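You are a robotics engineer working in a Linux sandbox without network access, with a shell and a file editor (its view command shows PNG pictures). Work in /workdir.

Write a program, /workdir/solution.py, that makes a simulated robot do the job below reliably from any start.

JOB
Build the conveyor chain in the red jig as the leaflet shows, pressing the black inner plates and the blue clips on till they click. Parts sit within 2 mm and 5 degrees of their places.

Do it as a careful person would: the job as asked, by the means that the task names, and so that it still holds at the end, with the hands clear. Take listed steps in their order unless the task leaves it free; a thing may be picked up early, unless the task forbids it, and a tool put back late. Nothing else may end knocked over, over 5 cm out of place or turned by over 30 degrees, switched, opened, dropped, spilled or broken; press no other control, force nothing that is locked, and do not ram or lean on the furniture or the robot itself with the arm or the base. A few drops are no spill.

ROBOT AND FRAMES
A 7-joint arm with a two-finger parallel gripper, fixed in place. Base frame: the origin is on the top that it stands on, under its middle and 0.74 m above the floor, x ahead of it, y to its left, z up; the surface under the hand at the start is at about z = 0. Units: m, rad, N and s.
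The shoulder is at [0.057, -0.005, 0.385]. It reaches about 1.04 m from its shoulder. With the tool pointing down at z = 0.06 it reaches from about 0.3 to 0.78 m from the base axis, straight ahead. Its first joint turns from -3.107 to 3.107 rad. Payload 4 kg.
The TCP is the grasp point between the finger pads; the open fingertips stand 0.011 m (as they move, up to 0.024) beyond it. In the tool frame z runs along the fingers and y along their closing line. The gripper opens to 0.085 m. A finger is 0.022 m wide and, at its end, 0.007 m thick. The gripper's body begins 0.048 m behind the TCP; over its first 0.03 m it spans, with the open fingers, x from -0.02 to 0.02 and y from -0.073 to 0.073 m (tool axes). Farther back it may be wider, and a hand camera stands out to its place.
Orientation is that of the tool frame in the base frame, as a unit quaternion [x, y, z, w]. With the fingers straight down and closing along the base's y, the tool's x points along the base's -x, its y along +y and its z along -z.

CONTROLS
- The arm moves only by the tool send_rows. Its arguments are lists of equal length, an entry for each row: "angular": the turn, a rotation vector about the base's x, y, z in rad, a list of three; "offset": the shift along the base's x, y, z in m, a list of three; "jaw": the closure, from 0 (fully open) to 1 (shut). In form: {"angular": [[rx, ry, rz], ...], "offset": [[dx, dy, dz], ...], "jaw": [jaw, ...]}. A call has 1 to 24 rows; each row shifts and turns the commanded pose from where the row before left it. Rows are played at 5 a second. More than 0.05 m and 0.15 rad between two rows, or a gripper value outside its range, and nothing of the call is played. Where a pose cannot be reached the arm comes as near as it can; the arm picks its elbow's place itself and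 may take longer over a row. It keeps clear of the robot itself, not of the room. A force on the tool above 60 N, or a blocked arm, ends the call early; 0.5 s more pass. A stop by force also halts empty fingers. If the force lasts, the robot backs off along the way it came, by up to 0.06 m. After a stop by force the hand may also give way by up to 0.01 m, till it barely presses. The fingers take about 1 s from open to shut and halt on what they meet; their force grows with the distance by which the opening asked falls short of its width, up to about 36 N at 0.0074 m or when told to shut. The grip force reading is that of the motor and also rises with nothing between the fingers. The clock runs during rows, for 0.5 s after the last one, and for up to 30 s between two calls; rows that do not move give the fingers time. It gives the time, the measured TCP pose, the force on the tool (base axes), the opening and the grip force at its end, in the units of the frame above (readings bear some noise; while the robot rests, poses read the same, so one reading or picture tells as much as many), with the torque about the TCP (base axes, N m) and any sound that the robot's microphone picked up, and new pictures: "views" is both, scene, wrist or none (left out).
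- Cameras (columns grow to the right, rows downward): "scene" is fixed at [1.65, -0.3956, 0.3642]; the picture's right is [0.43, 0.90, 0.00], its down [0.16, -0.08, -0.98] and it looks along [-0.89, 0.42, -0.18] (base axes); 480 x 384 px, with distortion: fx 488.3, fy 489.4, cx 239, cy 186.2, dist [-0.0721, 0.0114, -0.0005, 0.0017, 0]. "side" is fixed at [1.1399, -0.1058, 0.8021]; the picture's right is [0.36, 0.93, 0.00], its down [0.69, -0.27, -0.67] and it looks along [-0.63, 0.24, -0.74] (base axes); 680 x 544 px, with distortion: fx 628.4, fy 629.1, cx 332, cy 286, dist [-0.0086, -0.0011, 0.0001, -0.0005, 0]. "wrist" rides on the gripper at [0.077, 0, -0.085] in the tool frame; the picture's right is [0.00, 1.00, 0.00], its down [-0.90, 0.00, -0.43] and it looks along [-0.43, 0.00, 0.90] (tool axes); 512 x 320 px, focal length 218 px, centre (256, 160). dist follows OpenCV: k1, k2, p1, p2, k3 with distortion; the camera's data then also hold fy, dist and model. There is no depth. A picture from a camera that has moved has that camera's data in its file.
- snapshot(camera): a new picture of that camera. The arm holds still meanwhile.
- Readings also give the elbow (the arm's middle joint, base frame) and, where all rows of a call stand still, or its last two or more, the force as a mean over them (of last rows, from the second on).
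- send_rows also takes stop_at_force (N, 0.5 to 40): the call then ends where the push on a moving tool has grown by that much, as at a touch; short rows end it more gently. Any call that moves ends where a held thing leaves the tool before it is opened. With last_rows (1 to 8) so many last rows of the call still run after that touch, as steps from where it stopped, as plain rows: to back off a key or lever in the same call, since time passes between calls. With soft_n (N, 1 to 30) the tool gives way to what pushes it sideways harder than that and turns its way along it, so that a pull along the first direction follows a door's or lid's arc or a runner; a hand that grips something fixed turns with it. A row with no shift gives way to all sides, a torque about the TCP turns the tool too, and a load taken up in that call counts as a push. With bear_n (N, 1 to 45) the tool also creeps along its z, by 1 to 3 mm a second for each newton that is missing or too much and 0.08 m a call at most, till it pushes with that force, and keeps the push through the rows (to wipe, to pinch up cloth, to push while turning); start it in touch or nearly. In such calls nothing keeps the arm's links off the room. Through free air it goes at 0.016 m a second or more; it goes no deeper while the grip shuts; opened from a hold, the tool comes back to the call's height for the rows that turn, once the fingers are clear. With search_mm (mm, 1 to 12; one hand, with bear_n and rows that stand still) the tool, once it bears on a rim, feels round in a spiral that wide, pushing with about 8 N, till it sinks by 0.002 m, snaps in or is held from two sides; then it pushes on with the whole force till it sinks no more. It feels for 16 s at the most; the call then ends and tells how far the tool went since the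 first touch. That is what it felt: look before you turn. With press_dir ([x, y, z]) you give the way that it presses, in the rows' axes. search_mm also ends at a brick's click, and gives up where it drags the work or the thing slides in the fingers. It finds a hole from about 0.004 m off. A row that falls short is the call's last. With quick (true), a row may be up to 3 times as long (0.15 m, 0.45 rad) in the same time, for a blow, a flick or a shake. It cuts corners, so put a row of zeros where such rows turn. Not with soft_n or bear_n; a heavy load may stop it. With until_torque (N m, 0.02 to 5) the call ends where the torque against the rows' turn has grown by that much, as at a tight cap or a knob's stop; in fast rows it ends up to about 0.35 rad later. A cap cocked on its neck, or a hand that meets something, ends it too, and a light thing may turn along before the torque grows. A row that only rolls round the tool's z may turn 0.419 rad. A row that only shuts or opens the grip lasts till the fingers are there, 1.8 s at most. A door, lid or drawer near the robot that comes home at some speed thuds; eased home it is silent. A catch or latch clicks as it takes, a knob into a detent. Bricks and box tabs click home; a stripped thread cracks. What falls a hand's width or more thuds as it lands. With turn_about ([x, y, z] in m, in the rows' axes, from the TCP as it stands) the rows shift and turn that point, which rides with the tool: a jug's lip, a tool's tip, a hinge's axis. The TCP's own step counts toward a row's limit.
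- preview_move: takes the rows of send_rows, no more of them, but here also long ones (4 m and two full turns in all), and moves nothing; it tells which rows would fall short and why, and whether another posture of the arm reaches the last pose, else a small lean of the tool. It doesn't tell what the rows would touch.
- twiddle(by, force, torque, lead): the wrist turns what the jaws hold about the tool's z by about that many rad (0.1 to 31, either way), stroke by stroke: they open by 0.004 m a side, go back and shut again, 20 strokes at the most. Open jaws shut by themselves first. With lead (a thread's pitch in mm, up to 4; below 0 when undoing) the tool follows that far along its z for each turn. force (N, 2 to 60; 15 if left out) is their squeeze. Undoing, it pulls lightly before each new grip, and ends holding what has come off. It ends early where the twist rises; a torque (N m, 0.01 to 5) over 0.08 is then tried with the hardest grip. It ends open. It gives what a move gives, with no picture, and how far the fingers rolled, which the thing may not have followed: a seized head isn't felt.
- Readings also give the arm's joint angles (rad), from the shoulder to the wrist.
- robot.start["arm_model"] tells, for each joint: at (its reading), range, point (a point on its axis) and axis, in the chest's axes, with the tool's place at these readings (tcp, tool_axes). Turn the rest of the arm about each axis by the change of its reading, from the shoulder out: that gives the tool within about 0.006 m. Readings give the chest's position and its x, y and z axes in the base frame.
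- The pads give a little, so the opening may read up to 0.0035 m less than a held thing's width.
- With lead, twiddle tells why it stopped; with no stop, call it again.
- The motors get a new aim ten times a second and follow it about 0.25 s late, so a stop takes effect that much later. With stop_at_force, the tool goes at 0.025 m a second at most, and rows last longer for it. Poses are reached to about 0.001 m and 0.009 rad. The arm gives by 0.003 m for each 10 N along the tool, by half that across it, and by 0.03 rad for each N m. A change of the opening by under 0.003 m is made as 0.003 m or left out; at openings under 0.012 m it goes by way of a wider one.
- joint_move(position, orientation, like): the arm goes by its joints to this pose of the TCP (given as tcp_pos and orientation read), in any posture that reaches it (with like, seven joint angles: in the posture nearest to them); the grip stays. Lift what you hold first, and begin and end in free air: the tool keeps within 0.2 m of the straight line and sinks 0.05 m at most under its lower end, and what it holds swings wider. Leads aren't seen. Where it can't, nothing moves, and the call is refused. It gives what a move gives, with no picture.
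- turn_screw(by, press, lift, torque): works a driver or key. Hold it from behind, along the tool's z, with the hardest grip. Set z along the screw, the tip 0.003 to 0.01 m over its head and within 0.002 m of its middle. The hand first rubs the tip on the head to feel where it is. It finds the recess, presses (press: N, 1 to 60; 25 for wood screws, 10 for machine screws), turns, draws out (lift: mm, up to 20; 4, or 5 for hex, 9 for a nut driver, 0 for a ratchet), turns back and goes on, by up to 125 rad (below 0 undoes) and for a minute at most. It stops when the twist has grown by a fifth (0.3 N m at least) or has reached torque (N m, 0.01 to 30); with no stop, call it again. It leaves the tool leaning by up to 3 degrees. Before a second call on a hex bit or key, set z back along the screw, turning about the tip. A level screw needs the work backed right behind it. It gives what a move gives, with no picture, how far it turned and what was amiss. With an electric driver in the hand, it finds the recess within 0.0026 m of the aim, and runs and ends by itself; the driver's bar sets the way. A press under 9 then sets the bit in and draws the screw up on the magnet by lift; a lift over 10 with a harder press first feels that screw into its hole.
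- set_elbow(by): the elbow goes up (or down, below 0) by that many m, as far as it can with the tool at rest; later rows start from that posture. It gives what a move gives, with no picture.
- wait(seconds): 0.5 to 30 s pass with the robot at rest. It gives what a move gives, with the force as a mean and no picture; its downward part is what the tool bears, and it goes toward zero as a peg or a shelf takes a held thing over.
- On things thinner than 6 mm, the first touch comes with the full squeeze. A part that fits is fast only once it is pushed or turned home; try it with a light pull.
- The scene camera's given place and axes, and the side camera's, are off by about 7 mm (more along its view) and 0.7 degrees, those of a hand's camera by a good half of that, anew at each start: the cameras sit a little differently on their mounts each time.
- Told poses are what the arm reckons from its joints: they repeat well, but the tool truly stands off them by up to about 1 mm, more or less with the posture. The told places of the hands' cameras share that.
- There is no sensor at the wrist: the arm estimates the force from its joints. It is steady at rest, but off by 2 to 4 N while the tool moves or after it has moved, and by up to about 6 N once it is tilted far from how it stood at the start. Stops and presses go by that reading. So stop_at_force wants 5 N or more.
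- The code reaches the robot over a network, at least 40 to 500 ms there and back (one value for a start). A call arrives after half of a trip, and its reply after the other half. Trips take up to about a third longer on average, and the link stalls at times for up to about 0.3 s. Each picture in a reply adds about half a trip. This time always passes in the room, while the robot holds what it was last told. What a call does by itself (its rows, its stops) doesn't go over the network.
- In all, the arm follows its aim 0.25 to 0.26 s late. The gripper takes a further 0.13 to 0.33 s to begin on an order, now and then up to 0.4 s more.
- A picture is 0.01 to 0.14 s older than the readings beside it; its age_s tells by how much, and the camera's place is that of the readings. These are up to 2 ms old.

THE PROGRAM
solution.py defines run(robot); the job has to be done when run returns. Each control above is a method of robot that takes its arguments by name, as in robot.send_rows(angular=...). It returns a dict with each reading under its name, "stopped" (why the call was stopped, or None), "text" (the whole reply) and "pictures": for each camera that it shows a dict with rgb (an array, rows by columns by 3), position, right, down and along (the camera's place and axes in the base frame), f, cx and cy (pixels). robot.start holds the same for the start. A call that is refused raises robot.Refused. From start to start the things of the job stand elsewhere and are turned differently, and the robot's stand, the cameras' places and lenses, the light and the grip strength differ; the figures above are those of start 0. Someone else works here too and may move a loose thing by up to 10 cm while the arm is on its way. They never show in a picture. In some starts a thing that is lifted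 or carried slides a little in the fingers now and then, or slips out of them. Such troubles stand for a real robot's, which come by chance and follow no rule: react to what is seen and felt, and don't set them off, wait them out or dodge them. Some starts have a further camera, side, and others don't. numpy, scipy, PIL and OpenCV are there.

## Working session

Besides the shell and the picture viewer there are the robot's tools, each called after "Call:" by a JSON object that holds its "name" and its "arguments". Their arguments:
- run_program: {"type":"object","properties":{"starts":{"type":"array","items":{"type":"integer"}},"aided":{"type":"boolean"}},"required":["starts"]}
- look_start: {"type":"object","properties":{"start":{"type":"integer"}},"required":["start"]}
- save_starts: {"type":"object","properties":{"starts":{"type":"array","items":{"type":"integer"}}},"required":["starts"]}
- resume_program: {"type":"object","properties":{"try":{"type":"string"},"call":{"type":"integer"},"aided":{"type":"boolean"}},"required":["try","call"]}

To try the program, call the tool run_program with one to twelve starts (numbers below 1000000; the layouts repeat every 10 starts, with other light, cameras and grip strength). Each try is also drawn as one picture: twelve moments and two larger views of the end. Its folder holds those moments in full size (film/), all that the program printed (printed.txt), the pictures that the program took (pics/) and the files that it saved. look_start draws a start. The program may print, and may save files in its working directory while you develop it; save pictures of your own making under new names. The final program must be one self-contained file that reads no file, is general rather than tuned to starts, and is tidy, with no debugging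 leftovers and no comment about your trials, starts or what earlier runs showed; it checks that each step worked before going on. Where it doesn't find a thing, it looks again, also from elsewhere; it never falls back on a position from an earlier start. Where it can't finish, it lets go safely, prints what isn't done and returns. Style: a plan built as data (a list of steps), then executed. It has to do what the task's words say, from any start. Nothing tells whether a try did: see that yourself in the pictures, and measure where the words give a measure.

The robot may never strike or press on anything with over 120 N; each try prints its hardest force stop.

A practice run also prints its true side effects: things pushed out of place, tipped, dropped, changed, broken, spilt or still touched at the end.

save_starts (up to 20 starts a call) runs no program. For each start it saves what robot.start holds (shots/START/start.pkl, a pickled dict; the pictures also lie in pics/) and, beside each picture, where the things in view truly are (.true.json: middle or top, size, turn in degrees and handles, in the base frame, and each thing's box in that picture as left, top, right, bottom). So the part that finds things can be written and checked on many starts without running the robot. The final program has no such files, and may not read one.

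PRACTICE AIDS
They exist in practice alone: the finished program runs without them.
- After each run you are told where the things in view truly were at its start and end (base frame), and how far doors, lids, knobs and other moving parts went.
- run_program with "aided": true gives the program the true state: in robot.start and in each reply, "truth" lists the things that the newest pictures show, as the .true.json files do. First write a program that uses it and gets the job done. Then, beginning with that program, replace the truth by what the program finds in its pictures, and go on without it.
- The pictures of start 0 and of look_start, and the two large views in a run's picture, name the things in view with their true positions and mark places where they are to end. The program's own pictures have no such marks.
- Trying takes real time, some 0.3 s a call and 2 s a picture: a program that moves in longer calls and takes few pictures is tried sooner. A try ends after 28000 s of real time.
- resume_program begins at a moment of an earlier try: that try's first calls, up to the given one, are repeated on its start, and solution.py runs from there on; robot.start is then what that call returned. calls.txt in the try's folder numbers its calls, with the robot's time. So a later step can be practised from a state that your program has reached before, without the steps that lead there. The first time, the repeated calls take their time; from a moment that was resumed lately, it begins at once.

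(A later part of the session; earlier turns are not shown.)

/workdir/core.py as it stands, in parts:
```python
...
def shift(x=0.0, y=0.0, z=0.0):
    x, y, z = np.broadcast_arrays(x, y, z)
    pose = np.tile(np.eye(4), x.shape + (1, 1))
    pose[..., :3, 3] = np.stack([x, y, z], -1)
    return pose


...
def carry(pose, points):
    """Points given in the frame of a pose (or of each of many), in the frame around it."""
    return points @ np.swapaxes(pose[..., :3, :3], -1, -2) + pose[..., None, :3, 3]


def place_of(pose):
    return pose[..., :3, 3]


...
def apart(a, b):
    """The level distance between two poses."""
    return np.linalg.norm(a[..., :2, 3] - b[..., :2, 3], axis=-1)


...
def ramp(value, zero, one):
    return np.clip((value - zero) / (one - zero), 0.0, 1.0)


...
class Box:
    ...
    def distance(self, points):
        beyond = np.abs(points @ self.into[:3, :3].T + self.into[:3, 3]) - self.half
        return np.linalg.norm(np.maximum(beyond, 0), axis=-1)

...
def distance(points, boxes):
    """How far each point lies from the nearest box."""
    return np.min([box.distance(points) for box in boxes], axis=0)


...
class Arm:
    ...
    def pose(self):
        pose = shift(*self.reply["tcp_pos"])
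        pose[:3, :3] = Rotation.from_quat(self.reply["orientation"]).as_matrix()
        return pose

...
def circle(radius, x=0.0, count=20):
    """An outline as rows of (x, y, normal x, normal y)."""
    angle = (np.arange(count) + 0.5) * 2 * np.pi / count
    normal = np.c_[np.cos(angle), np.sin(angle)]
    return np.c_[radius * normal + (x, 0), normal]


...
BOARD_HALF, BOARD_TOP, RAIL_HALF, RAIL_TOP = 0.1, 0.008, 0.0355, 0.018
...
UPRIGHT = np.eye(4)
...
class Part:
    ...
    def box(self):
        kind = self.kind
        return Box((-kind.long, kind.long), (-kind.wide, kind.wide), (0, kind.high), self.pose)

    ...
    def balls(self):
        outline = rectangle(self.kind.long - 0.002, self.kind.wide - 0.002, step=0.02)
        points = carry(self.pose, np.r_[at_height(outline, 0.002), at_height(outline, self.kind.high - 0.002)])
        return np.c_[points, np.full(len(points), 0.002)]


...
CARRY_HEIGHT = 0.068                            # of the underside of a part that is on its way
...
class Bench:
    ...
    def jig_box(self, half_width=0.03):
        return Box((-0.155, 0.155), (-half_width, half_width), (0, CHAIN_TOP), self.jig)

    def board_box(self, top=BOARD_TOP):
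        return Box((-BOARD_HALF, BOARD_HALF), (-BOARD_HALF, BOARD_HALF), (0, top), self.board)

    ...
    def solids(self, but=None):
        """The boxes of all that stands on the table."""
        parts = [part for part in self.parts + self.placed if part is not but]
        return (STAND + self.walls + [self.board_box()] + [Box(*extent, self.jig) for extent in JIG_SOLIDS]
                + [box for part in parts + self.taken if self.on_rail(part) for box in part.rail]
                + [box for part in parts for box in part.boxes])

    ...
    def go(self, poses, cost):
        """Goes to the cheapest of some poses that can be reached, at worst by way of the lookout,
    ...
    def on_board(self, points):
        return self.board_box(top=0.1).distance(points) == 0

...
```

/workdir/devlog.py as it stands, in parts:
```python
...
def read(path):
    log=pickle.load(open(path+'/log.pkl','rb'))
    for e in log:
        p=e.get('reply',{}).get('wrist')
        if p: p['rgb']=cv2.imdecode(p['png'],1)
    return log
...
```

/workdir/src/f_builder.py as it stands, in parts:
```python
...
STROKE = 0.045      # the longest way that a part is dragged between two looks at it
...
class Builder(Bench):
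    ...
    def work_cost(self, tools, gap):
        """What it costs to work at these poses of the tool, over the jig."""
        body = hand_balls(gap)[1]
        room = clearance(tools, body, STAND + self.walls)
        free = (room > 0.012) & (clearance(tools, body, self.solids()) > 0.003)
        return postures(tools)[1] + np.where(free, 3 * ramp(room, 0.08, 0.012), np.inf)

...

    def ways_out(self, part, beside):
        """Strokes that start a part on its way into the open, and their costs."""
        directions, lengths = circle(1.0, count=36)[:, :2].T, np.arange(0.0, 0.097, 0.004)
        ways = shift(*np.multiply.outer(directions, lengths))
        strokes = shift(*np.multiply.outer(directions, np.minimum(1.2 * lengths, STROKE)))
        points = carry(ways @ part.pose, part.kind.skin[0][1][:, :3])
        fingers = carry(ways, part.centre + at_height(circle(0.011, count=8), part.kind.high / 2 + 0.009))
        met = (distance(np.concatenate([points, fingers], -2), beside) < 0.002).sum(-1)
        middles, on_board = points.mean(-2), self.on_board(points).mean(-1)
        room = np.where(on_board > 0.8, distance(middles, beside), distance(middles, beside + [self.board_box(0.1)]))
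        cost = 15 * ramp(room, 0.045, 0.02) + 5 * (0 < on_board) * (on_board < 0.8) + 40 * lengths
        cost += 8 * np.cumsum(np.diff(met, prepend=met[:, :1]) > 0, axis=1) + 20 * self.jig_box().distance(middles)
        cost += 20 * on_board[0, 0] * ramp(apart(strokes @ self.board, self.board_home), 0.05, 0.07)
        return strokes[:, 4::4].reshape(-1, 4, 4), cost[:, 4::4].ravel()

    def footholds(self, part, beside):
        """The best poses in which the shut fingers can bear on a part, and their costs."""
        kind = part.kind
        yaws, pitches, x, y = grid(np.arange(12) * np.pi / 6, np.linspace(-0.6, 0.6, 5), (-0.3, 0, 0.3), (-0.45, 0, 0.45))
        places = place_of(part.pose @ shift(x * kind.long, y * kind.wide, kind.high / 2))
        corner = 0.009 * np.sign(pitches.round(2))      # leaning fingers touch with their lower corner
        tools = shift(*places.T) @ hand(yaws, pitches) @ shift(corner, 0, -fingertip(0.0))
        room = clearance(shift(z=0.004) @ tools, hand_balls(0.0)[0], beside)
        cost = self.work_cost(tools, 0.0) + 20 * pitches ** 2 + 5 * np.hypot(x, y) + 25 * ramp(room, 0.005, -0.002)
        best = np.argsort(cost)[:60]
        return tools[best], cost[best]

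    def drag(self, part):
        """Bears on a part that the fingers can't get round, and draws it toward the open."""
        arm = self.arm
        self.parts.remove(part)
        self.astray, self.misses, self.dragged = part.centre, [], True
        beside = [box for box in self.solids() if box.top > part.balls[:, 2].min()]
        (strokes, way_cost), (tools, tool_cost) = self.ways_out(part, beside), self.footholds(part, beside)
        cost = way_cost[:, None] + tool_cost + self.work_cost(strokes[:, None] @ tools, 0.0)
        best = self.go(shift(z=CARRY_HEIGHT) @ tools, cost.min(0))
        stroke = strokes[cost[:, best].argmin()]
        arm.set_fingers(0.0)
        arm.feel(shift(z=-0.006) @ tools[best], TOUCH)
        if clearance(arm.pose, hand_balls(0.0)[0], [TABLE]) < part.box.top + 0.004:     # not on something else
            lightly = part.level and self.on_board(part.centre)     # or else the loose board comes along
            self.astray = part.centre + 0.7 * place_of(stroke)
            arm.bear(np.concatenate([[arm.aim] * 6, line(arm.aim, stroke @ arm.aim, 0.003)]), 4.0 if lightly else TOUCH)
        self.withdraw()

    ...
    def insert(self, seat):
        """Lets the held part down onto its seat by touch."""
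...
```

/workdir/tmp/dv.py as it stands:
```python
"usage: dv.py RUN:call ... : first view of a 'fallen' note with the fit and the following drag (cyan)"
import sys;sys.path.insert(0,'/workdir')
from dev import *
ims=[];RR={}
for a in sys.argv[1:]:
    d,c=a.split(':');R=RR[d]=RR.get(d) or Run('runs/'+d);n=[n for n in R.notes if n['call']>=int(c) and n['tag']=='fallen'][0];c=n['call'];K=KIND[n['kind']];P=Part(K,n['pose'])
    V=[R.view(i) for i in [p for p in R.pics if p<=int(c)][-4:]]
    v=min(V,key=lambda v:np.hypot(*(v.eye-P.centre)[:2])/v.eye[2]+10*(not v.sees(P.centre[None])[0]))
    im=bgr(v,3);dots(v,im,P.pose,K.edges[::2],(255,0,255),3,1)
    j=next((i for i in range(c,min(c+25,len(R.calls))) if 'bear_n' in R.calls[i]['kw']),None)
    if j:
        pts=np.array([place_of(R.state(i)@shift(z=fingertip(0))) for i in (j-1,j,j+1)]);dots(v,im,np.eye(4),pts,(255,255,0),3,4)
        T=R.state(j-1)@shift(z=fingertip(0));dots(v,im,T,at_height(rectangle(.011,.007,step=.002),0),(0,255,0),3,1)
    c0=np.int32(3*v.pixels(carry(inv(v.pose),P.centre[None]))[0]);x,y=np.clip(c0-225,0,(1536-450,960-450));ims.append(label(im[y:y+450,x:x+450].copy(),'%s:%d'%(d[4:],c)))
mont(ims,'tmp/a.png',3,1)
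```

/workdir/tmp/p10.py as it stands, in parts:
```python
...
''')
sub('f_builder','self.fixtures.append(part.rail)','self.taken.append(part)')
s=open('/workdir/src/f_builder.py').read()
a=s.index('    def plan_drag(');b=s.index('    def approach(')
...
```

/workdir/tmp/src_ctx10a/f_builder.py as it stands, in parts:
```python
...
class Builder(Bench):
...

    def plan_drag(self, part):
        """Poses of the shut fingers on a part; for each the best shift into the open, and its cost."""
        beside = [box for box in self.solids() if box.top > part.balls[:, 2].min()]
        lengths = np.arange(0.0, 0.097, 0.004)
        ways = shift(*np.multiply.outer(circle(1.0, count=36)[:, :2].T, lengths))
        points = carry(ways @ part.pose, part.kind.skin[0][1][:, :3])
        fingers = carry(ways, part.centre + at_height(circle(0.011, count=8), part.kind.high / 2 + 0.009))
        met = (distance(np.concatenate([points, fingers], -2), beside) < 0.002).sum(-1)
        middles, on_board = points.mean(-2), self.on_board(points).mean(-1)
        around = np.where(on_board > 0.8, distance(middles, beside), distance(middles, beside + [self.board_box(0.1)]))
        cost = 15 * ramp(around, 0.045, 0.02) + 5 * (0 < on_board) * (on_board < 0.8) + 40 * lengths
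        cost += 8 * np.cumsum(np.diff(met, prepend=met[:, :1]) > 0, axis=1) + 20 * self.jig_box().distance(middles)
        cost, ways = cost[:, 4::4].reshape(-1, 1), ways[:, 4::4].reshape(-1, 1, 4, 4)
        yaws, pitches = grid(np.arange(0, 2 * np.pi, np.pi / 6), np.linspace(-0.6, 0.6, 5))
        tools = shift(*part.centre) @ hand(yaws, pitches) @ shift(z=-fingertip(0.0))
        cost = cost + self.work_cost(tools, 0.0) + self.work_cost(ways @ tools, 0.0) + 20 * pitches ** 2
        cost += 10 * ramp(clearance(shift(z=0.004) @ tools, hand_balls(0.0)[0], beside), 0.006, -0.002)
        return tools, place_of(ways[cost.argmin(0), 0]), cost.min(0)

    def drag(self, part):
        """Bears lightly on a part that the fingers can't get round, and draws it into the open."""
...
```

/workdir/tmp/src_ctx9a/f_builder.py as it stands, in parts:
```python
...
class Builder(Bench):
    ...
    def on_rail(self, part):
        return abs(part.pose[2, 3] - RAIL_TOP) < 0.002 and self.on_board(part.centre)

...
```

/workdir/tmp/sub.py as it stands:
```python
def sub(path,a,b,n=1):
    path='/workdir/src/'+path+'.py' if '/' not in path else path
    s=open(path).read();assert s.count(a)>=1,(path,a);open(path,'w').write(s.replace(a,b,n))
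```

```bash
cd /workdir; grep -E "fallen|##" runs/038_start21/trace.txt | head -24 | cut -c1-220; grep -E "fallen|##" runs/038_start63/trace.txt | sed -n 8,40p | cut -c1-220
```

```text
 54   117    fallen kind=clip place=[339.5, -23.9, 0.0] score=0.78 at=[338.2, 7.3, 18.6] tilt=19.47 true=1.2mm,20
 88   206    fallen kind=clip place=[277.5, 2.4, 0.0] score=0.76 at=[286.7, 24.1, 8.0] tilt=0.00 true=1.4mm,180
 93   232  ## get clip 2, attempt 1: the clip had to be drawn into the open first
102   256    fallen kind=clip place=[273.3, 22.9, 9.0] score=0.74 at=[272.9, 22.3, 8.0] tilt=0.00 true=0.8mm,180
108   283  ## get clip 2, attempt 2: the clip had to be drawn into the open first
117   306    fallen kind=clip place=[259.5, 21.1, 9.0] score=0.73 at=[257.1, 21.0, 8.0] tilt=0.00 true=0.9mm,180
123   335  ## get clip 2, attempt 3: the clip had to be drawn into the open first
131   354    fallen kind=clip place=[243.7, 19.9, 9.0] score=0.59 at=[243.7, 18.2, 8.0] tilt=0.00 true=0.9mm,180
136   377  ## get clip 2, attempt 4: the clip had to be drawn into the open first
148   406    fallen kind=clip place=[230.3, 17.1, 9.0] score=0.73 at=[227.7, 17.5, 7.7] tilt=10.60 true=1.7mm,180
153   429  ## get clip 2, attempt 5: the clip had to be drawn into the open first
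162   453    fallen kind=clip place=[241.1, 18.4, 8.7] score=0.75 at=[245.5, 17.8, 8.0] tilt=0.00 true=1.3mm,180
167   476  ## get clip 2, attempt 6: the clip had to be drawn into the open first
176   500    fallen kind=clip place=[232.1, 19.0, 9.0] score=0.73 at=[231.8, 18.5, 8.0] tilt=0.00 true=0.8mm,180
181   522  ## get clip 2, attempt 7: the clip had to be drawn into the open first
193   551    fallen kind=clip place=[245.2, 19.6, 9.0] score=0.82 at=[247.0, 19.1, 8.0] tilt=0.00 true=0.8mm,180
198   574  ## get clip 2, attempt 8: the clip had to be drawn into the open first
207   598    fallen kind=clip place=[233.6, 18.0, 9.0] score=0.84 at=[231.7, 17.7, 8.0] tilt=0.00 true=0.6mm,180
212   621  ## get clip 2, attempt 9: the clip had to be drawn into the open first
221   645    fallen kind=clip place=[245.1, 18.8, 9.0] score=0.72 at=[248.9, 16.8, 8.0] tilt=0.00 true=0.7mm,180
226   670  ## get clip 2, attempt 10: the clip had to be drawn into the open first
234   691    fallen kind=clip place=[235.5, 18.0, 9.0] score=0.65 at=[233.0, 17.4, 8.0] tilt=0.00 true=1.0mm,180
239   716  ## get clip 2, attempt 11: the clip had to be drawn into the open first
251   745    fallen kind=clip place=[246.3, 18.5, 9.0] score=0.84 at=[249.4, 18.2, 8.0] tilt=0.00 true=1.2mm,180
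267   525    fallen kind=clip place=[-365.4, 163.8, 0.1] score=0.34 at=[-354.6, 168.1, 20.7] tilt=40.82 true=7.4mm,34
300   586    fallen kind=clip place=[-354.9, 167.6, 21.4] score=0.53 at=[-353.4, 168.3, 12.9] tilt=31.53 true=0.9mm,34
309   619  ## get clip 2, attempt 1: the clip had to be drawn into the open first
334   660    fallen kind=clip place=[-384.9, 165.1, 13.8] score=0.64 at=[-376.3, 170.0, 13.2] tilt=29.80 true=0.6mm,32
341   686  ## get clip 2, attempt 2: the clip had to be drawn into the open first
371   734    fallen kind=clip place=[-406.8, 161.4, 14.0] score=0.66 at=[-396.9, 167.9, 12.8] tilt=30.17 true=0.9mm,33
378   760  ## get clip 2, attempt 3: the clip had to be drawn into the open first
404   803    fallen kind=clip place=[-384.8, 161.7, 13.7] score=0.63 at=[-395.3, 167.7, 13.0] tilt=30.45 true=1.3mm,32
412   828  ## get clip 2, attempt 4: the clip had to be drawn into the open first
438   871    fallen kind=clip place=[-383.2, 161.5, 13.8] score=0.54 at=[-393.4, 165.5, 8.1] tilt=0.00 true=0.6mm,0
445   896  ## get clip 2, attempt 5: the clip had to be drawn into the open first
469   936    fallen kind=clip place=[-381.2, 159.8, 9.1] score=0.87 at=[-378.9, 159.3, 8.1] tilt=0.00 true=0.4mm,0
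476   964  ## get clip 2, attempt 6: the clip had to be drawn into the open first
498  1002    fallen kind=clip place=[-347.5, 156.6, 9.1] score=0.76 at=[-342.4, 157.7, 8.1] tilt=0.00 true=0.7mm,0
510  1036  ## get clip 2, attempt 7: the clip had to be drawn into the open first
534  1077    fallen kind=clip place=[-315.6, 155.4, 9.1] score=0.86 at=[-307.9, 155.2, 8.1] tilt=0.00 true=0.7mm,0
604  1218    fallen kind=outer plate place=[-282.0, 100.8, 0.1] score=0.61 at=[-310.4, 93.0, 8.1] tilt=0.00 true=0.1mm,0
648  1301    fallen kind=outer plate place=[-356.8, 109.6, 0.1] score=0.66 at=[-350.5, 91.1, 8.1] tilt=0.00 true=1.0mm,0
654  1325  ## get outer plate 2, attempt 1: the outer plate had to be drawn into the open first
685  1378    fallen kind=outer plate place=[-363.9, 92.2, 10.1] score=0.58 at=[-366.2, 93.5, 10.5] tilt=5.77 true=2.4mm,0
694  1406  ## get outer plate 2, attempt 2: the outer plate had to be drawn into the open first
721  1452    fallen kind=outer plate place=[-352.8, 92.2, 12.5] score=0.64 at=[-348.4, 92.7, 8.1] tilt=0.00 true=1.3mm,0
728  1477  ## get outer plate 2, attempt 3: the outer plate had to be drawn into the open first
759  1529    fallen kind=outer plate place=[-361.7, 93.9, 10.1] score=0.67 at=[-365.9, 93.8, 8.1] tilt=0.00 true=0.7mm,0
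766  1556  ## get outer plate 2, attempt 4: the outer plate had to be drawn into the open first
794  1603    fallen kind=outer plate place=[-352.5, 92.7, 10.1] score=0.64 at=[-348.6, 93.3, 8.1] tilt=0.00 true=1.0mm,0
801  1627  ## get outer plate 2, attempt 5: the outer plate had to be drawn into the open first
828  1672    fallen kind=outer plate place=[-362.0, 92.2, 10.1] score=0.69 at=[-367.0, 93.0, 8.1] tilt=0.00 true=0.5mm,0
837  1701  ## get outer plate 2, attempt 6: the outer plate had to be drawn into the open first
864  1747    fallen kind=outer plate place=[-353.6, 94.2, 10.1] score=0.63 at=[-348.9, 94.9, 8.1] tilt=0.00 true=1.0mm,0
871  1772  ## get outer plate 2, attempt 7: the outer plate had to be drawn into the open first
898  1816    fallen kind=outer plate place=[-362.3, 93.7, 10.1] score=0.66 at=[-366.6, 93.9, 8.1] tilt=0.00 true=0.1mm,0
907  1845  ## get outer plate 2, attempt 8: the outer plate had to be drawn into the open first
```

```bash
cd /workdir; python tmp/dv.py 038_start21:88 038_start21:131 038_start21:162 038_start63:300 038_start63:648 038_start87:296
```

```text
(no output)
```

View /workdir/tmp/a.png

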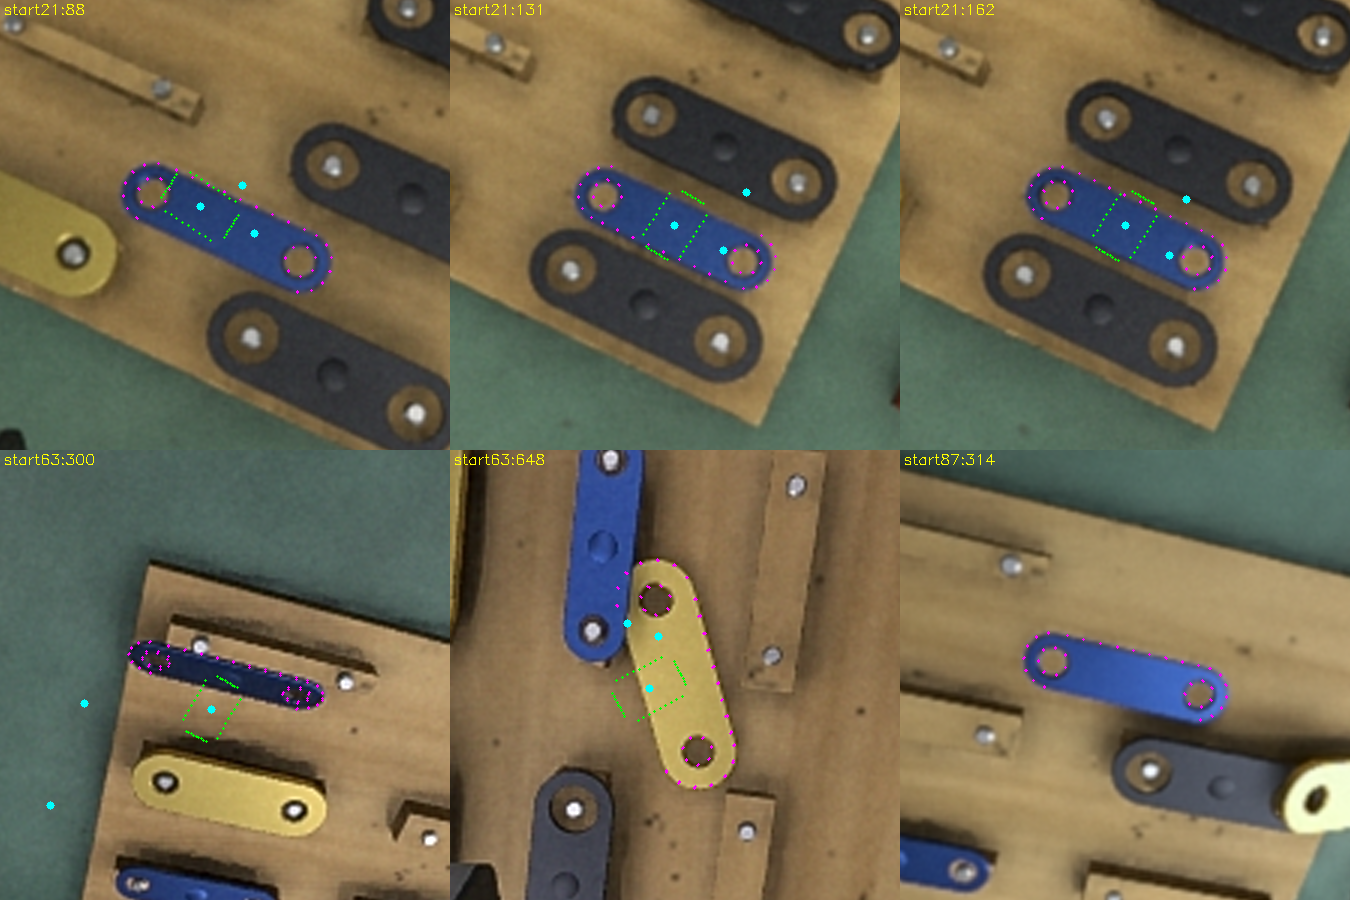

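```bash
cd /workdir; grep -E "fallen|##" runs/038_start9/trace.txt | sed -n 8,22p | cut -c1-200; grep -E "fallen|##" runs/038_start87/trace.txt | sed -n 1,22p | cut -c1-200;  grep -E "fallen|##" runs/038_start66/trace.txt | sed -n 3,24p | cut -c1-200; python tmp/dv.py 038_start9:300 038_start9:150 038_start9:165 038_start66:160 038_start66:300 038_start66:380
```

```text
170   419  ## get inner plate 1, attempt 2: the fingers did not close on the inner plate
182   449    fallen kind=inner plate place=[-168.8, 51.6, 7.5] score=0.70 at=[-167.8, 48.3, -0.1] tilt=0.00 true=6.6mm,171
188   469  ## get inner plate 1, attempt 3: the fingers met something over the inner plate
204   499    fallen kind=inner plate place=[-167.8, 48.3, 1.9] score=0.71 at=[-167.5, 48.4, -0.1] tilt=0.00 true=6.6mm,171
214   548  ## get inner plate 1, attempt 4: the inner plate had to be drawn into the open first
224   574    fallen kind=inner plate place=[-149.5, 74.3, 1.9] score=0.84 at=[-147.9, 80.2, -0.1] tilt=0.00 true=0.4mm,180
245   629    fallen kind=inner plate place=[-253.8, -9.3, -0.1] score=0.68 at=[-222.0, -9.3, 15.6] tilt=24.92 true=0.8mm,155
252   657  ## get inner plate 2, attempt 1: the inner plate had to be drawn into the open first
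260   678    fallen kind=inner plate place=[-213.7, -40.6, 17.4] score=0.75 at=[-215.5, -39.9, 5.1] tilt=7.54 true=1.3mm,173
316   813    fallen kind=clip place=[-362.4, 100.9, -0.1] score=0.75 at=[-350.7, 146.5, 16.7] tilt=42.96 true=0.9mm,41
316   813  ## get clip 1, attempt 1: the clip lies where the fingers cannot take it
342   867    fallen kind=clip place=[-350.6, 145.8, 17.5] score=0.57 at=[-350.8, 146.6, 16.8] tilt=42.50 true=0.9mm,41
342   867  ## get clip 1, attempt 2: the clip lies where the fingers cannot take it
368   920    fallen kind=clip place=[-350.7, 146.0, 17.6] score=0.56 at=[-350.7, 146.7, 17.1] tilt=43.68 true=1.1mm,41
368   920  ## get clip 1, attempt 3: the clip lies where the fingers cannot take it
 54   127    fallen kind=outer plate place=[-181.8, 69.2, -0.1] score=0.32 at=[-180.1, 66.9, 17.1] tilt=16.37 true=5.2mm,1
 74   181    fallen kind=outer plate place=[-180.3, 67.4, 19.0] score=0.28 at=[-179.2, 70.4, 16.9] tilt=13.89 true=5.3mm,1
 82   209  ## get outer plate 1, attempt 1: stopped in row 7: the held thing left the tool; the commanded pose is now the measured one
 96   240    fallen kind=outer plate place=[-352.0, 9.4, -0.1] score=0.66 at=[-350.6, 9.2, 18.6] tilt=0.00 true=0.8mm,0
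121   309    fallen kind=outer plate place=[-141.1, 47.5, -0.1] score=0.67 at=[-119.8, 97.1, -0.1] tilt=0.00
150   398    fallen kind=inner plate place=[-98.8, 56.8, -0.1] score=0.73 at=[-84.5, 11.5, 17.3] tilt=0.00
170   454    fallen kind=inner plate place=[-283.8, -11.9, -0.1] score=0.62 at=[-236.9, 24.5, 19.3] tilt=0.00
239   623    fallen kind=clip place=[-339.8, 124.7, -0.1] score=0.86 at=[-303.4, 167.0, 22.1] tilt=0.00 true=8.7mm,0
269   698    fallen kind=clip place=[-245.7, 201.9, -0.1] score=0.66 at=[-278.0, 124.5, 7.9] tilt=0.00
292   758    fallen kind=clip place=[-278.0, 124.5, 8.9] score=0.65 at=[-278.1, 124.6, 7.9] tilt=0.00
303   796  ## get clip 2, attempt 1: the clip had to be drawn into the open first
314   824    fallen kind=clip place=[-247.7, 116.4, 8.9] score=0.80 at=[-243.4, 115.5, 7.9] tilt=0.00
319   841  ## get clip 2, attempt 2: the fingers met something over the clip
335   879    fallen kind=clip place=[-243.4, 115.5, 8.9] score=0.80 at=[-243.7, 115.4, 7.9] tilt=0.00
343   902  ## get clip 2, attempt 3: the fingers met something over the clip
359   940    fallen kind=clip place=[-243.7, 115.4, 8.9] score=0.80 at=[-243.6, 115.5, 7.9] tilt=0.00
367   970  ## get clip 2, attempt 4: the clip had to be drawn into the open first
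378   997    fallen kind=clip place=[-232.6, 107.7, 8.9] score=0.80 at=[-232.9, 107.8, 7.9] tilt=0.00
382  1013  ## get clip 2, attempt 5: the fingers met something over the clip
400  1053    fallen kind=clip place=[-232.9, 107.8, 8.9] score=0.79 at=[-232.9, 107.8, 7.9] tilt=0.00
404  1070  ## get clip 2, attempt 6: the fingers met something over the clip
418  1105    fallen kind=clip place=[-232.9, 107.8, 8.9] score=0.80 at=[-232.8, 107.9, 7.9] tilt=0.00
 69   184  ## get inner plate 2, attempt 1: the inner plate had to be drawn into the open first
 77   204    fallen kind=inner plate place=[-142.1, 65.4, 14.6] score=0.87 at=[-141.5, 67.1, -0.1] tilt=0.00 true=0.4mm,0
128   317    fallen kind=clip place=[-362.6, 180.5, -0.1] score=0.77 at=[-368.8, 199.0, 6.1] tilt=31.45 true=1.1mm,146
140   353  ## get clip 1, attempt 1: the clip had to be drawn into the open first
166   399    fallen kind=clip place=[-360.8, 229.9, 7.0] score=0.80 at=[-368.6, 199.2, 5.8] tilt=32.49 true=1.0mm,147
173   418  ## get clip 1, attempt 2: the fingers did not close on the clip
195   460    fallen kind=clip place=[-368.7, 199.7, 6.7] score=0.84 at=[-369.0, 207.8, 4.3] tilt=14.78 true=0.5mm,165
204   490  ## get clip 1, attempt 3: the clip had to be drawn into the open first
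232   542    fallen kind=clip place=[-371.5, 234.9, 5.3] score=0.90 at=[-371.6, 234.5, 1.4] tilt=0.00 true=1.6mm,180
261   610    fallen kind=clip place=[-292.8, 198.4, -0.1] score=0.73 at=[-355.4, 200.8, 5.9] tilt=17.44 true=0.5mm,20
270   640  ## get clip 2, attempt 1: the clip had to be drawn into the open first
295   686    fallen kind=clip place=[-358.2, 232.5, 6.9] score=0.88 at=[-354.5, 205.0, 5.1] tilt=16.20 true=1.3mm,19
314   729  ## get clip 2, attempt 2: the fingers did not close on the clip
343   783    fallen kind=clip place=[-354.6, 205.3, 6.1] score=0.67 at=[-354.2, 204.1, -0.1] tilt=0.00 true=0.3mm,0
353   816  ## get clip 2, attempt 3: the clip had to be drawn into the open first
378   862    fallen kind=clip place=[-367.5, 232.6, 0.9] score=0.89 at=[-371.9, 241.3, 1.9] tilt=0.00 true=2.1mm,0
389   890  ## get clip 2, attempt 4: the fingers did not close on the clip
413   934    fallen kind=clip place=[-371.9, 241.3, 2.9] score=0.90 at=[-372.4, 244.3, -0.1] tilt=0.00 true=0.3mm,0
467  1052    fallen kind=outer plate place=[-328.5, 110.0, -0.1] score=0.76 at=[-327.3, 108.1, 13.2] tilt=23.52 true=0.3mm,26
476  1083  ## get outer plate 1, attempt 1: the outer plate had to be drawn into the open first
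487  1107    fallen kind=outer plate place=[-313.7, 106.1, 15.0] score=0.62 at=[-317.3, 105.1, 7.9] tilt=0.00 true=0.6mm,0
522  1183    fallen kind=outer plate place=[-335.7, 143.9, -0.1] score=0.69 at=[-348.3, 121.1, 18.1] tilt=0.00 true=0.7mm,0
```

View /workdir/tmp/a.png

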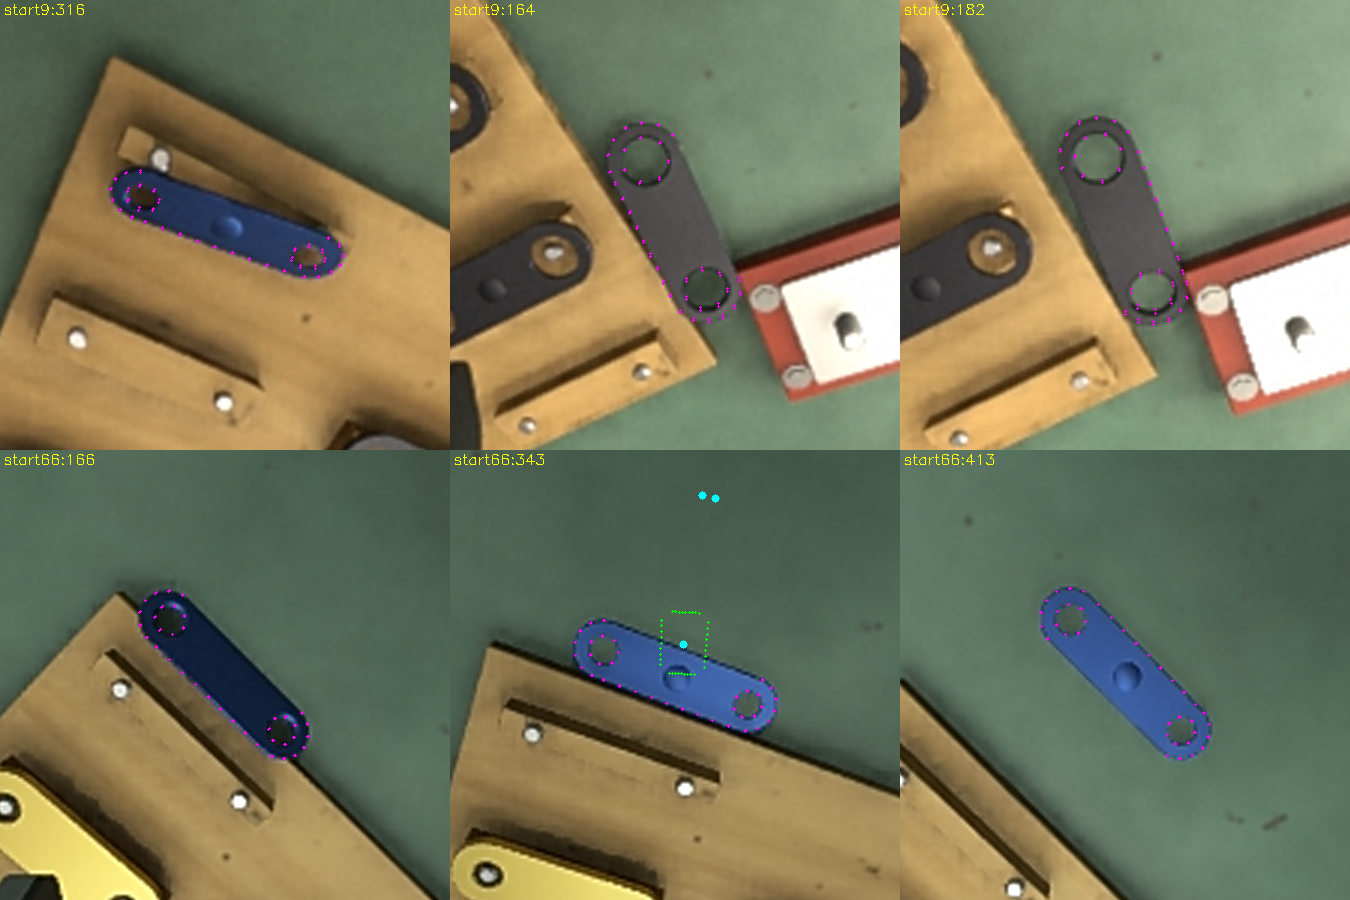

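```bash
cd /workdir; python - <<'E'
import sys,re; sys.path.insert(0,'tmp')
from sub import sub
s=open('src/f_builder.py').read()
a=s.index('    def ways_out'); b=s.index('    def footholds')
s=s[:a]+'''    def ways_out(self, part, beside):
        """The best straight ways that lead a part into the open, and their costs."""
        lengths = np.arange(0.0, 0.201, 0.004)
        ways = shift(*np.multiply.outer(circle(1.0, count=72)[:, :2].T, lengths))
        points = carry(ways @ part.pose, part.kind.skin[0][1][:, :3])
        middles = points.mean(-2)
        met = (distance(points, beside) < 0.001).mean(-1)
        passage = distance(middles + (0, 0, 0.009), beside)
        hindrance = 30 * (met - met[0, 0]) + 60 * ramp(passage - min(passage[0, 0], part.kind.wide), 0.0, -0.006)
        room = distance(middles, beside + [self.board_box(top=0.1)])
        cost = np.maximum.accumulate(hindrance, axis=1) + 60 * ramp(room, 0.045, 0.02)
        cost += 40 * lengths + 20 * self.jig_box().distance(middles) + 100 * (lengths < 0.03)
        return ways[np.arange(len(ways)), cost.argmin(1)], cost.min(1)

'''+s[b:]
open('src/f_builder.py','w').write(s)
sub('f_builder','''    def drag(self, part):
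        """Bears on a part that the fingers can't get round, and draws it toward the open."""
        arm = self.arm
        self.parts.remove(part)
        self.astray, self.misses, self.dragged = part.centre, [], True
        beside = [box for box in self.solids() if box.top > part.balls[:, 2].min()]
        (strokes, way_cost), (tools, tool_cost) = self.ways_out(part, beside), self.footholds(part, beside)
        cost = way_cost[:, None] + tool_cost + self.work_cost(strokes[:, None] @ tools, 0.0)
        best = self.go(shift(z=CARRY_HEIGHT) @ tools, cost.min(0))
        stroke = strokes[cost[:, best].argmin()]
''','''    def plan_drag(self, part):
        """Poses in which to bear on a part, the best stroke from each of them, and their costs."""
        beside = [box for box in self.solids() if box.top > part.balls[:, 2].min()]
        (ways, way_cost), (tools, tool_cost) = self.ways_out(part, beside), self.footholds(part, beside)
        strokes = shift(*place_of(ways).T * np.minimum(STROKE / apart(ways, UPRIGHT), 1))
        way_cost += np.minimum(self.work_cost(ways[:, None] @ tools, 0.0).min(1), 30)
        if self.on_board(part.centre):      # which is loose, and may come along
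            way_cost += 40 * ramp(apart(strokes @ self.board, self.board_home), 0.05, 0.07)
        cost = way_cost[:, None] + tool_cost + self.work_cost(strokes[:, None] @ tools, 0.0)
        return tools, strokes[cost.argmin(0)], cost.min(0)

    def drag(self, part):
        """Bears on a part that the fingers can't get round, and draws it toward the open."""
        arm = self.arm
        self.parts.remove(part)
        self.astray, self.misses, self.dragged = part.centre, [], True
        tools, strokes, cost = self.plan_drag(part)
        best = self.go(shift(z=CARRY_HEIGHT) @ tools, cost)
        stroke = strokes[best]
''')
sub('f_builder','''            lightly = part.level and self.on_board(part.centre)     # or else the loose board comes along
''','''            lightly = part.level and self.on_board(part.centre)     # so that the board stays
''')
sub('e_bench','''        return abs(part.pose[2, 3] - RAIL_TOP) < 0.002 and self.on_board(part.centre)''','''        return part.level and abs(part.pose[2, 3] - RAIL_TOP) < 0.002 and self.on_board(part.centre)''')
E
cat dev.py | head -70; cat devlog.py
```

```text
import sys,time,glob;sys.path.insert(0,'/workdir')
from core import *
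from devlog import read
from mont import mont
np.set_printoptions(precision=3,suppress=True,linewidth=200)
def views_of(d):
    log=read(d);V=[];g=None;last=None
    for e in log:
        if 'reply' not in e: continue
        r=e['reply']
        if 'tcp_pos' in r: last=r
        if 'wrist' in r and e['name']!='start':
            T=shift(*last['tcp_pos']);T[:3,:3]=Rotation.from_quat(last['orientation']).as_matrix()
            v=View(r['wrist'],T,last['finger_gap'],g);v.screen(STAND);v.rgb=r['wrist']['rgb'];v.truth=r.get('truth');v.aim=e['aim'];V.append(v)
            if g is None: g=v.green
    return V
def dots(v,im,pose,P,col,s=1,r=0):
    for p in v.pixels(carry(inv(v.pose)@pose,P[:,:3])): cv2.circle(im,tuple(np.int32(np.clip((p+.5)*s-.5,-99,9999).round()).tolist()),r,col,-1)
def bgr(v,s=1): return cv2.resize(v.rgb[...,::-1].copy(),None,fx=s,fy=s,interpolation=cv2.INTER_CUBIC)
NAME={'pin link':PIN_LINK,'bush link':BUSH_LINK,'nylon roller':ROLLER,'inner plate':INNER_PLATE,'outer plate':OUTER_PLATE,'push-on clip':CLIP}
class Run:
    "a logged run: .calls (with replies), .notes, .b (Builder as after the survey), .view(call)"
    def __init__(s,d):
        log=read(d);s.calls=[];s.notes=[];s.d=d
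        for e in log:
            if 'reply' in e: s.calls.append(e)
            else: e['call']=len(s.calls)-1;s.notes.append(e)
        class R: start=s.calls[0]['reply']
        b=s.b=Builder(R);sv=[n for n in s.notes if n['tag']=='survey']
        s.pics=[i for i,e in enumerate(s.calls) if 'wrist' in e['reply'] and i]
        b.green=None;b.green=s.view(s.pics[0]).green
        if sv:
            n=sv[0];b.jig,b.mount,b.board=n['jig'],n['mount'],n['board'];b.walls=[]
            for h,i in n['walls']: w=Box((0,1),(0,1),(0,1));w.half,w.into=h,i;b.walls.append(w)
            b.screens=STAND+b.walls[:1];b.parts=[Part(KIND[k],p) for k,p in n['parts']]
    def state(s,i):
        while 'tcp_pos' not in s.calls[i]['reply']: i-=1
        s.b.arm.reply=s.calls[i]['reply'];s.b.arm.aim=s.b.arm.pose;return s.b.arm.pose
    def view(s,i):
        while 'wrist' not in s.calls[i]['reply']: i+=1
        r=s.calls[i]['reply'];b=s.b;T=s.state(i)
        v=View(r['wrist'],T,b.arm.gap,b.green);v.pose=v.told@b.mount;v.screen(b.screens);v.rgb=r['wrist']['rgb'];v.truth=r.get('truth');v.call=i
        return v
KIND={k.name:k for k in LOOSE_KINDS+BOARD_KINDS}
def true_pose(t):
    k=NAME[t['name']];return flat(*t['centre'][:2],np.radians(t['yaw']),t['centre'][2]-k.high/2)
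def label(im,t): cv2.putText(im,str(t),(3,14),0,.5,(0,255,255));return im
def fk(q):
    q=np.asarray(q,float).T
    return shift(*SHOULDER)@turn('z',q[0])@turn('y',q[1])@shift(z=UPPER_ARM)@turn('z',-q[2])@turn('y',q[3])@shift(z=FOREARM)@turn('z',-q[4])@turn('y',q[5])@turn('z',-q[6])@shift(z=WRIST_TO_TCP)@turn('z',np.pi)
def boxes_of(L):
    out=[]
    for h,i in L:
        w=Box((0,1),(0,1),(0,1));w.half,w.into=h,i;out.append(w)
    return out
def load_fall(path='tmp/fall.pkl'):
    import pickle
    D=pickle.load(open(path,'rb'))
    for e in D:
        for v in e['views']: v.colours={k:np.float32(c) for k,c in v.colours.items()}
    return D
"dev only: wraps the robot and logs every call"
import pickle,time,numpy as np,cv2
class Logged:
    def __init__(s,robot):
        s._r=robot;s.start=robot.start;s.Refused=robot.Refused;s.arm=None;s.t0=time.time();s.log=[];s._add('start',{},robot.start)
    def _add(s,name,kw,r):
        d={k:v for k,v in r.items() if k!='pictures'}
        if r.get('pictures') and 'wrist' in r['pictures']:
            p=dict(r['pictures']['wrist']);p['png']=cv2.imencode('.png',p.pop('rgb'))[1];d['wrist']=p
        s.log.append(dict(name=name,kw=kw,reply=d,aim=None if s.arm is None else s.arm.aim.copy(),clock=time.time()-s.t0))
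    def __getattr__(s,name):
        f=getattr(s._r,name)
        def g(*a,**kw):
            r=f(*a,**kw);s._add(name,kw,r);return r
        return g
    def note(s,**kw): s.log.append(dict(name='note',**kw))
    def save(s):
        pickle.dump(s.log,open('log.pkl','wb'));print('real time %.0f s, calls %d'%(time.time()-s.t0,len(s.log)))
def read(path):
    log=pickle.load(open(path+'/log.pkl','rb'))
    for e in log:
        p=e.get('reply',{}).get('wrist')
        if p: p['rgb']=cv2.imdecode(p['png'],1)
    return log
def instrument(G,drops=0,slides=0):
    "wraps run(): logs calls and notes to log.pkl, and a text trace to trace.txt"
    import traceback
    plain=G['run'];B=G['Builder'];init=B.__init__
    def fmt(v):
        if isinstance(v,np.ndarray) and v.ndim==1 and len(v) in(3,6): return str((v*1000).round(1).tolist())
        if isinstance(v,np.ndarray) and v.ndim==2: return '.'
        if isinstance(v,(float,np.floating)): return '%.2f'%v
        if isinstance(v,tuple): return '('+','.join(fmt(x) for x in v)+')'
        return str(v)
    def run(robot):
        robot=Logged(robot);T=open('trace.txt','w')
        def say(s,txt): T.write('%3d %5.0f %s\n'%(sum('reply' in e for e in robot.log)-1,s.arm.reply['t'],txt));T.flush()
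        def ini(s,r): init(s,r);robot.arm=s.arm;robot.b=s
        def note(s,tag,**kw):
            v=kw.pop('view',None);kw.pop('views',None);so=kw.pop('solids',None)
            if 'prior' in kw: kw['d']=G['offset'](np.linalg.inv(kw['prior'])@kw['pose'])
            robot.note(tag=tag,jig=s.jig,mount=s.mount,solids=so and [(w.half,w.into) for w in so],**kw)
            if tag=='fallen':
                robot.log[-1]['placed']=[p.centre for p in s.placed];robot.log[-1]['known']=[(p.kind.name,p.pose) for p in s.parts];kw.pop('likely')
                if kw['pose'] is not None: kw['at']=(np.linalg.inv(s.jig)@kw['pose'])[:3,3];kw['tilt']=np.degrees(np.arccos(min(1,kw['pose'][2,2])))
                if kw['pose'] is not None:
                    tr=[e['reply']['truth'] for e in robot.log if e.get('reply',{}).get('truth') and 'wrist' in e['reply']][-4:];c=G['Part'](next(k for k in G['LOOSE_KINDS']+G['BOARD_KINDS'] if k.name==kw['kind']),kw['pose']).centre
                    tr=[t for T_ in tr for t in T_ if kw['kind'] in t['name'].replace('nylon ','') and np.linalg.norm(t['centre']-c)<.02]
                    if tr: kw['true']='%.1fmm,%d'%(np.linalg.norm(tr[-1]['centre']-c)*1e3,tr[-1]['tilt'])
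                kw['place']=(np.linalg.inv(s.jig)@np.r_[kw['place'],1])[:3]
            say(s,'   '+tag+' '+' '.join(k+'='+fmt(x) for k,x in kw.items() if k not in('prior','pose')))
        B.__init__=ini;B.note=note
        def wrap(name,after=None):
            f=getattr(B,name)
            def g(s,*a,**kw):
                try: r=f(s,*a,**kw)
                except G['Failure'] as e: say(s,' !! %s: %s'%(name,e));raise
                if after: say(s,' '+after(s,r))
                return r
            setattr(B,name,g)
        q=lambda s:'q=%s ideal=%s'%(np.round(s.arm.reply['joint angles'],1).tolist(),G['postures'](s.arm.aim)[0].round(1).tolist())
        def st(s,r):
            robot.note(tag='survey',jig=s.jig,mount=s.mount,board=s.board,walls=[(w.half,w.into) for w in s.walls],parts=[(p.kind.name,p.pose) for p in s.parts])
            return 'survey '+' '.join(k.name[:4]+str(sum(p.kind is k for p in s.parts)) for k in G['LOOSE_KINDS']+G['BOARD_KINDS'])
        wrap('survey',st);G['PLAN'][0]=G['PLAN'][0]._replace(action=B.survey)
        wrap('approach',lambda s,g:'grasp at %s cost %.1f grip %d pitch %.1f direct %d %s'%(g.part.pose[:3,3].round(3).tolist(),g.cost,g.part.kind.grips.index(g.grip),np.arcsin(g.hold[2,0]),g.direct,q(s)))
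        wrap('put_aside',lambda s,r:'put aside');wrap('recover');wrap('drag',lambda s,r:'DRAG '+s.arm.reply['text'][:0])
        co=G['carry_out']
        def carry_out(b,step,**kw):
            robot.step=step;say(b,step.text);return co(b,step,**kw)
        G['carry_out']=carry_out
        if drops:
            A=G['Arm'];fo=A.follow;rng=np.random.default_rng(int(time.time()*1000)%2**31)
            def follow(a,poses,*ar,**kw):
                b=robot.b
                if b.held is not None and not b.slipped() and len(poses)>2 and rng.random()<drops.get(b.held.kind.name.split()[0],0)*min(1,len(poses)/10) and getattr(b,'ndrop',{}).get(robot.step.text,0)<2:
                    n=rng.integers(2,min(len(poses),20)+1)
                    if (poses[n-1]@b.held.pose)[2,3]>.04:
                        rows=a.rows(poses[:n]);j=float(G['ramp'](a.gap+.012,G['OPEN'],0))
                        for k in (-1,-2): rows['jaw'][k]=j
                        a.reply=robot.send_rows(**rows);a.aim=poses[n-1];a.set_fingers(a.gap+.006);a.set_fingers(0)
                        b.ndrop=getattr(b,'ndrop',{});b.ndrop[robot.step.text]=b.ndrop.get(robot.step.text,0)+1
                        raise G['Failure']('DROP injected')
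                return fo(a,poses,*ar,**kw)
            A.follow=follow
        if slides:
            ta=B.take_aim;rs=np.random.default_rng(int(time.time()*1000)%2**31)
            def take_aim(s,along):
                if rs.random()<slides and not getattr(s.held,'slid',0):
                    d,a,w=rs.uniform(0,.008),rs.normal()*.002,rs.normal()*.06;T=s.arm.pose
                    s.held.pose=np.linalg.inv(T)@G['shift'](z=d)@T@G['shift'](a)@G['turn']('y',w)@s.held.pose;s.held.slid=1;say(s,' !! SLIDE injected %.1f %.1f %.2f'%(d*1e3,a*1e3,w))
                return ta(s,along)
            B.take_aim=take_aim
        import builtins
        def pr(*a): say(robot.b,' ## '+' '.join(map(str,a)));'Not done' in str(a) and builtins.print(' '.join(map(str,a))[:80])
        G['print']=pr
        try: plain(robot)
        except Exception: traceback.print_exc(file=T);traceback.print_exc(limit=-2)
        finally: T.close();robot.save()
    return run
```

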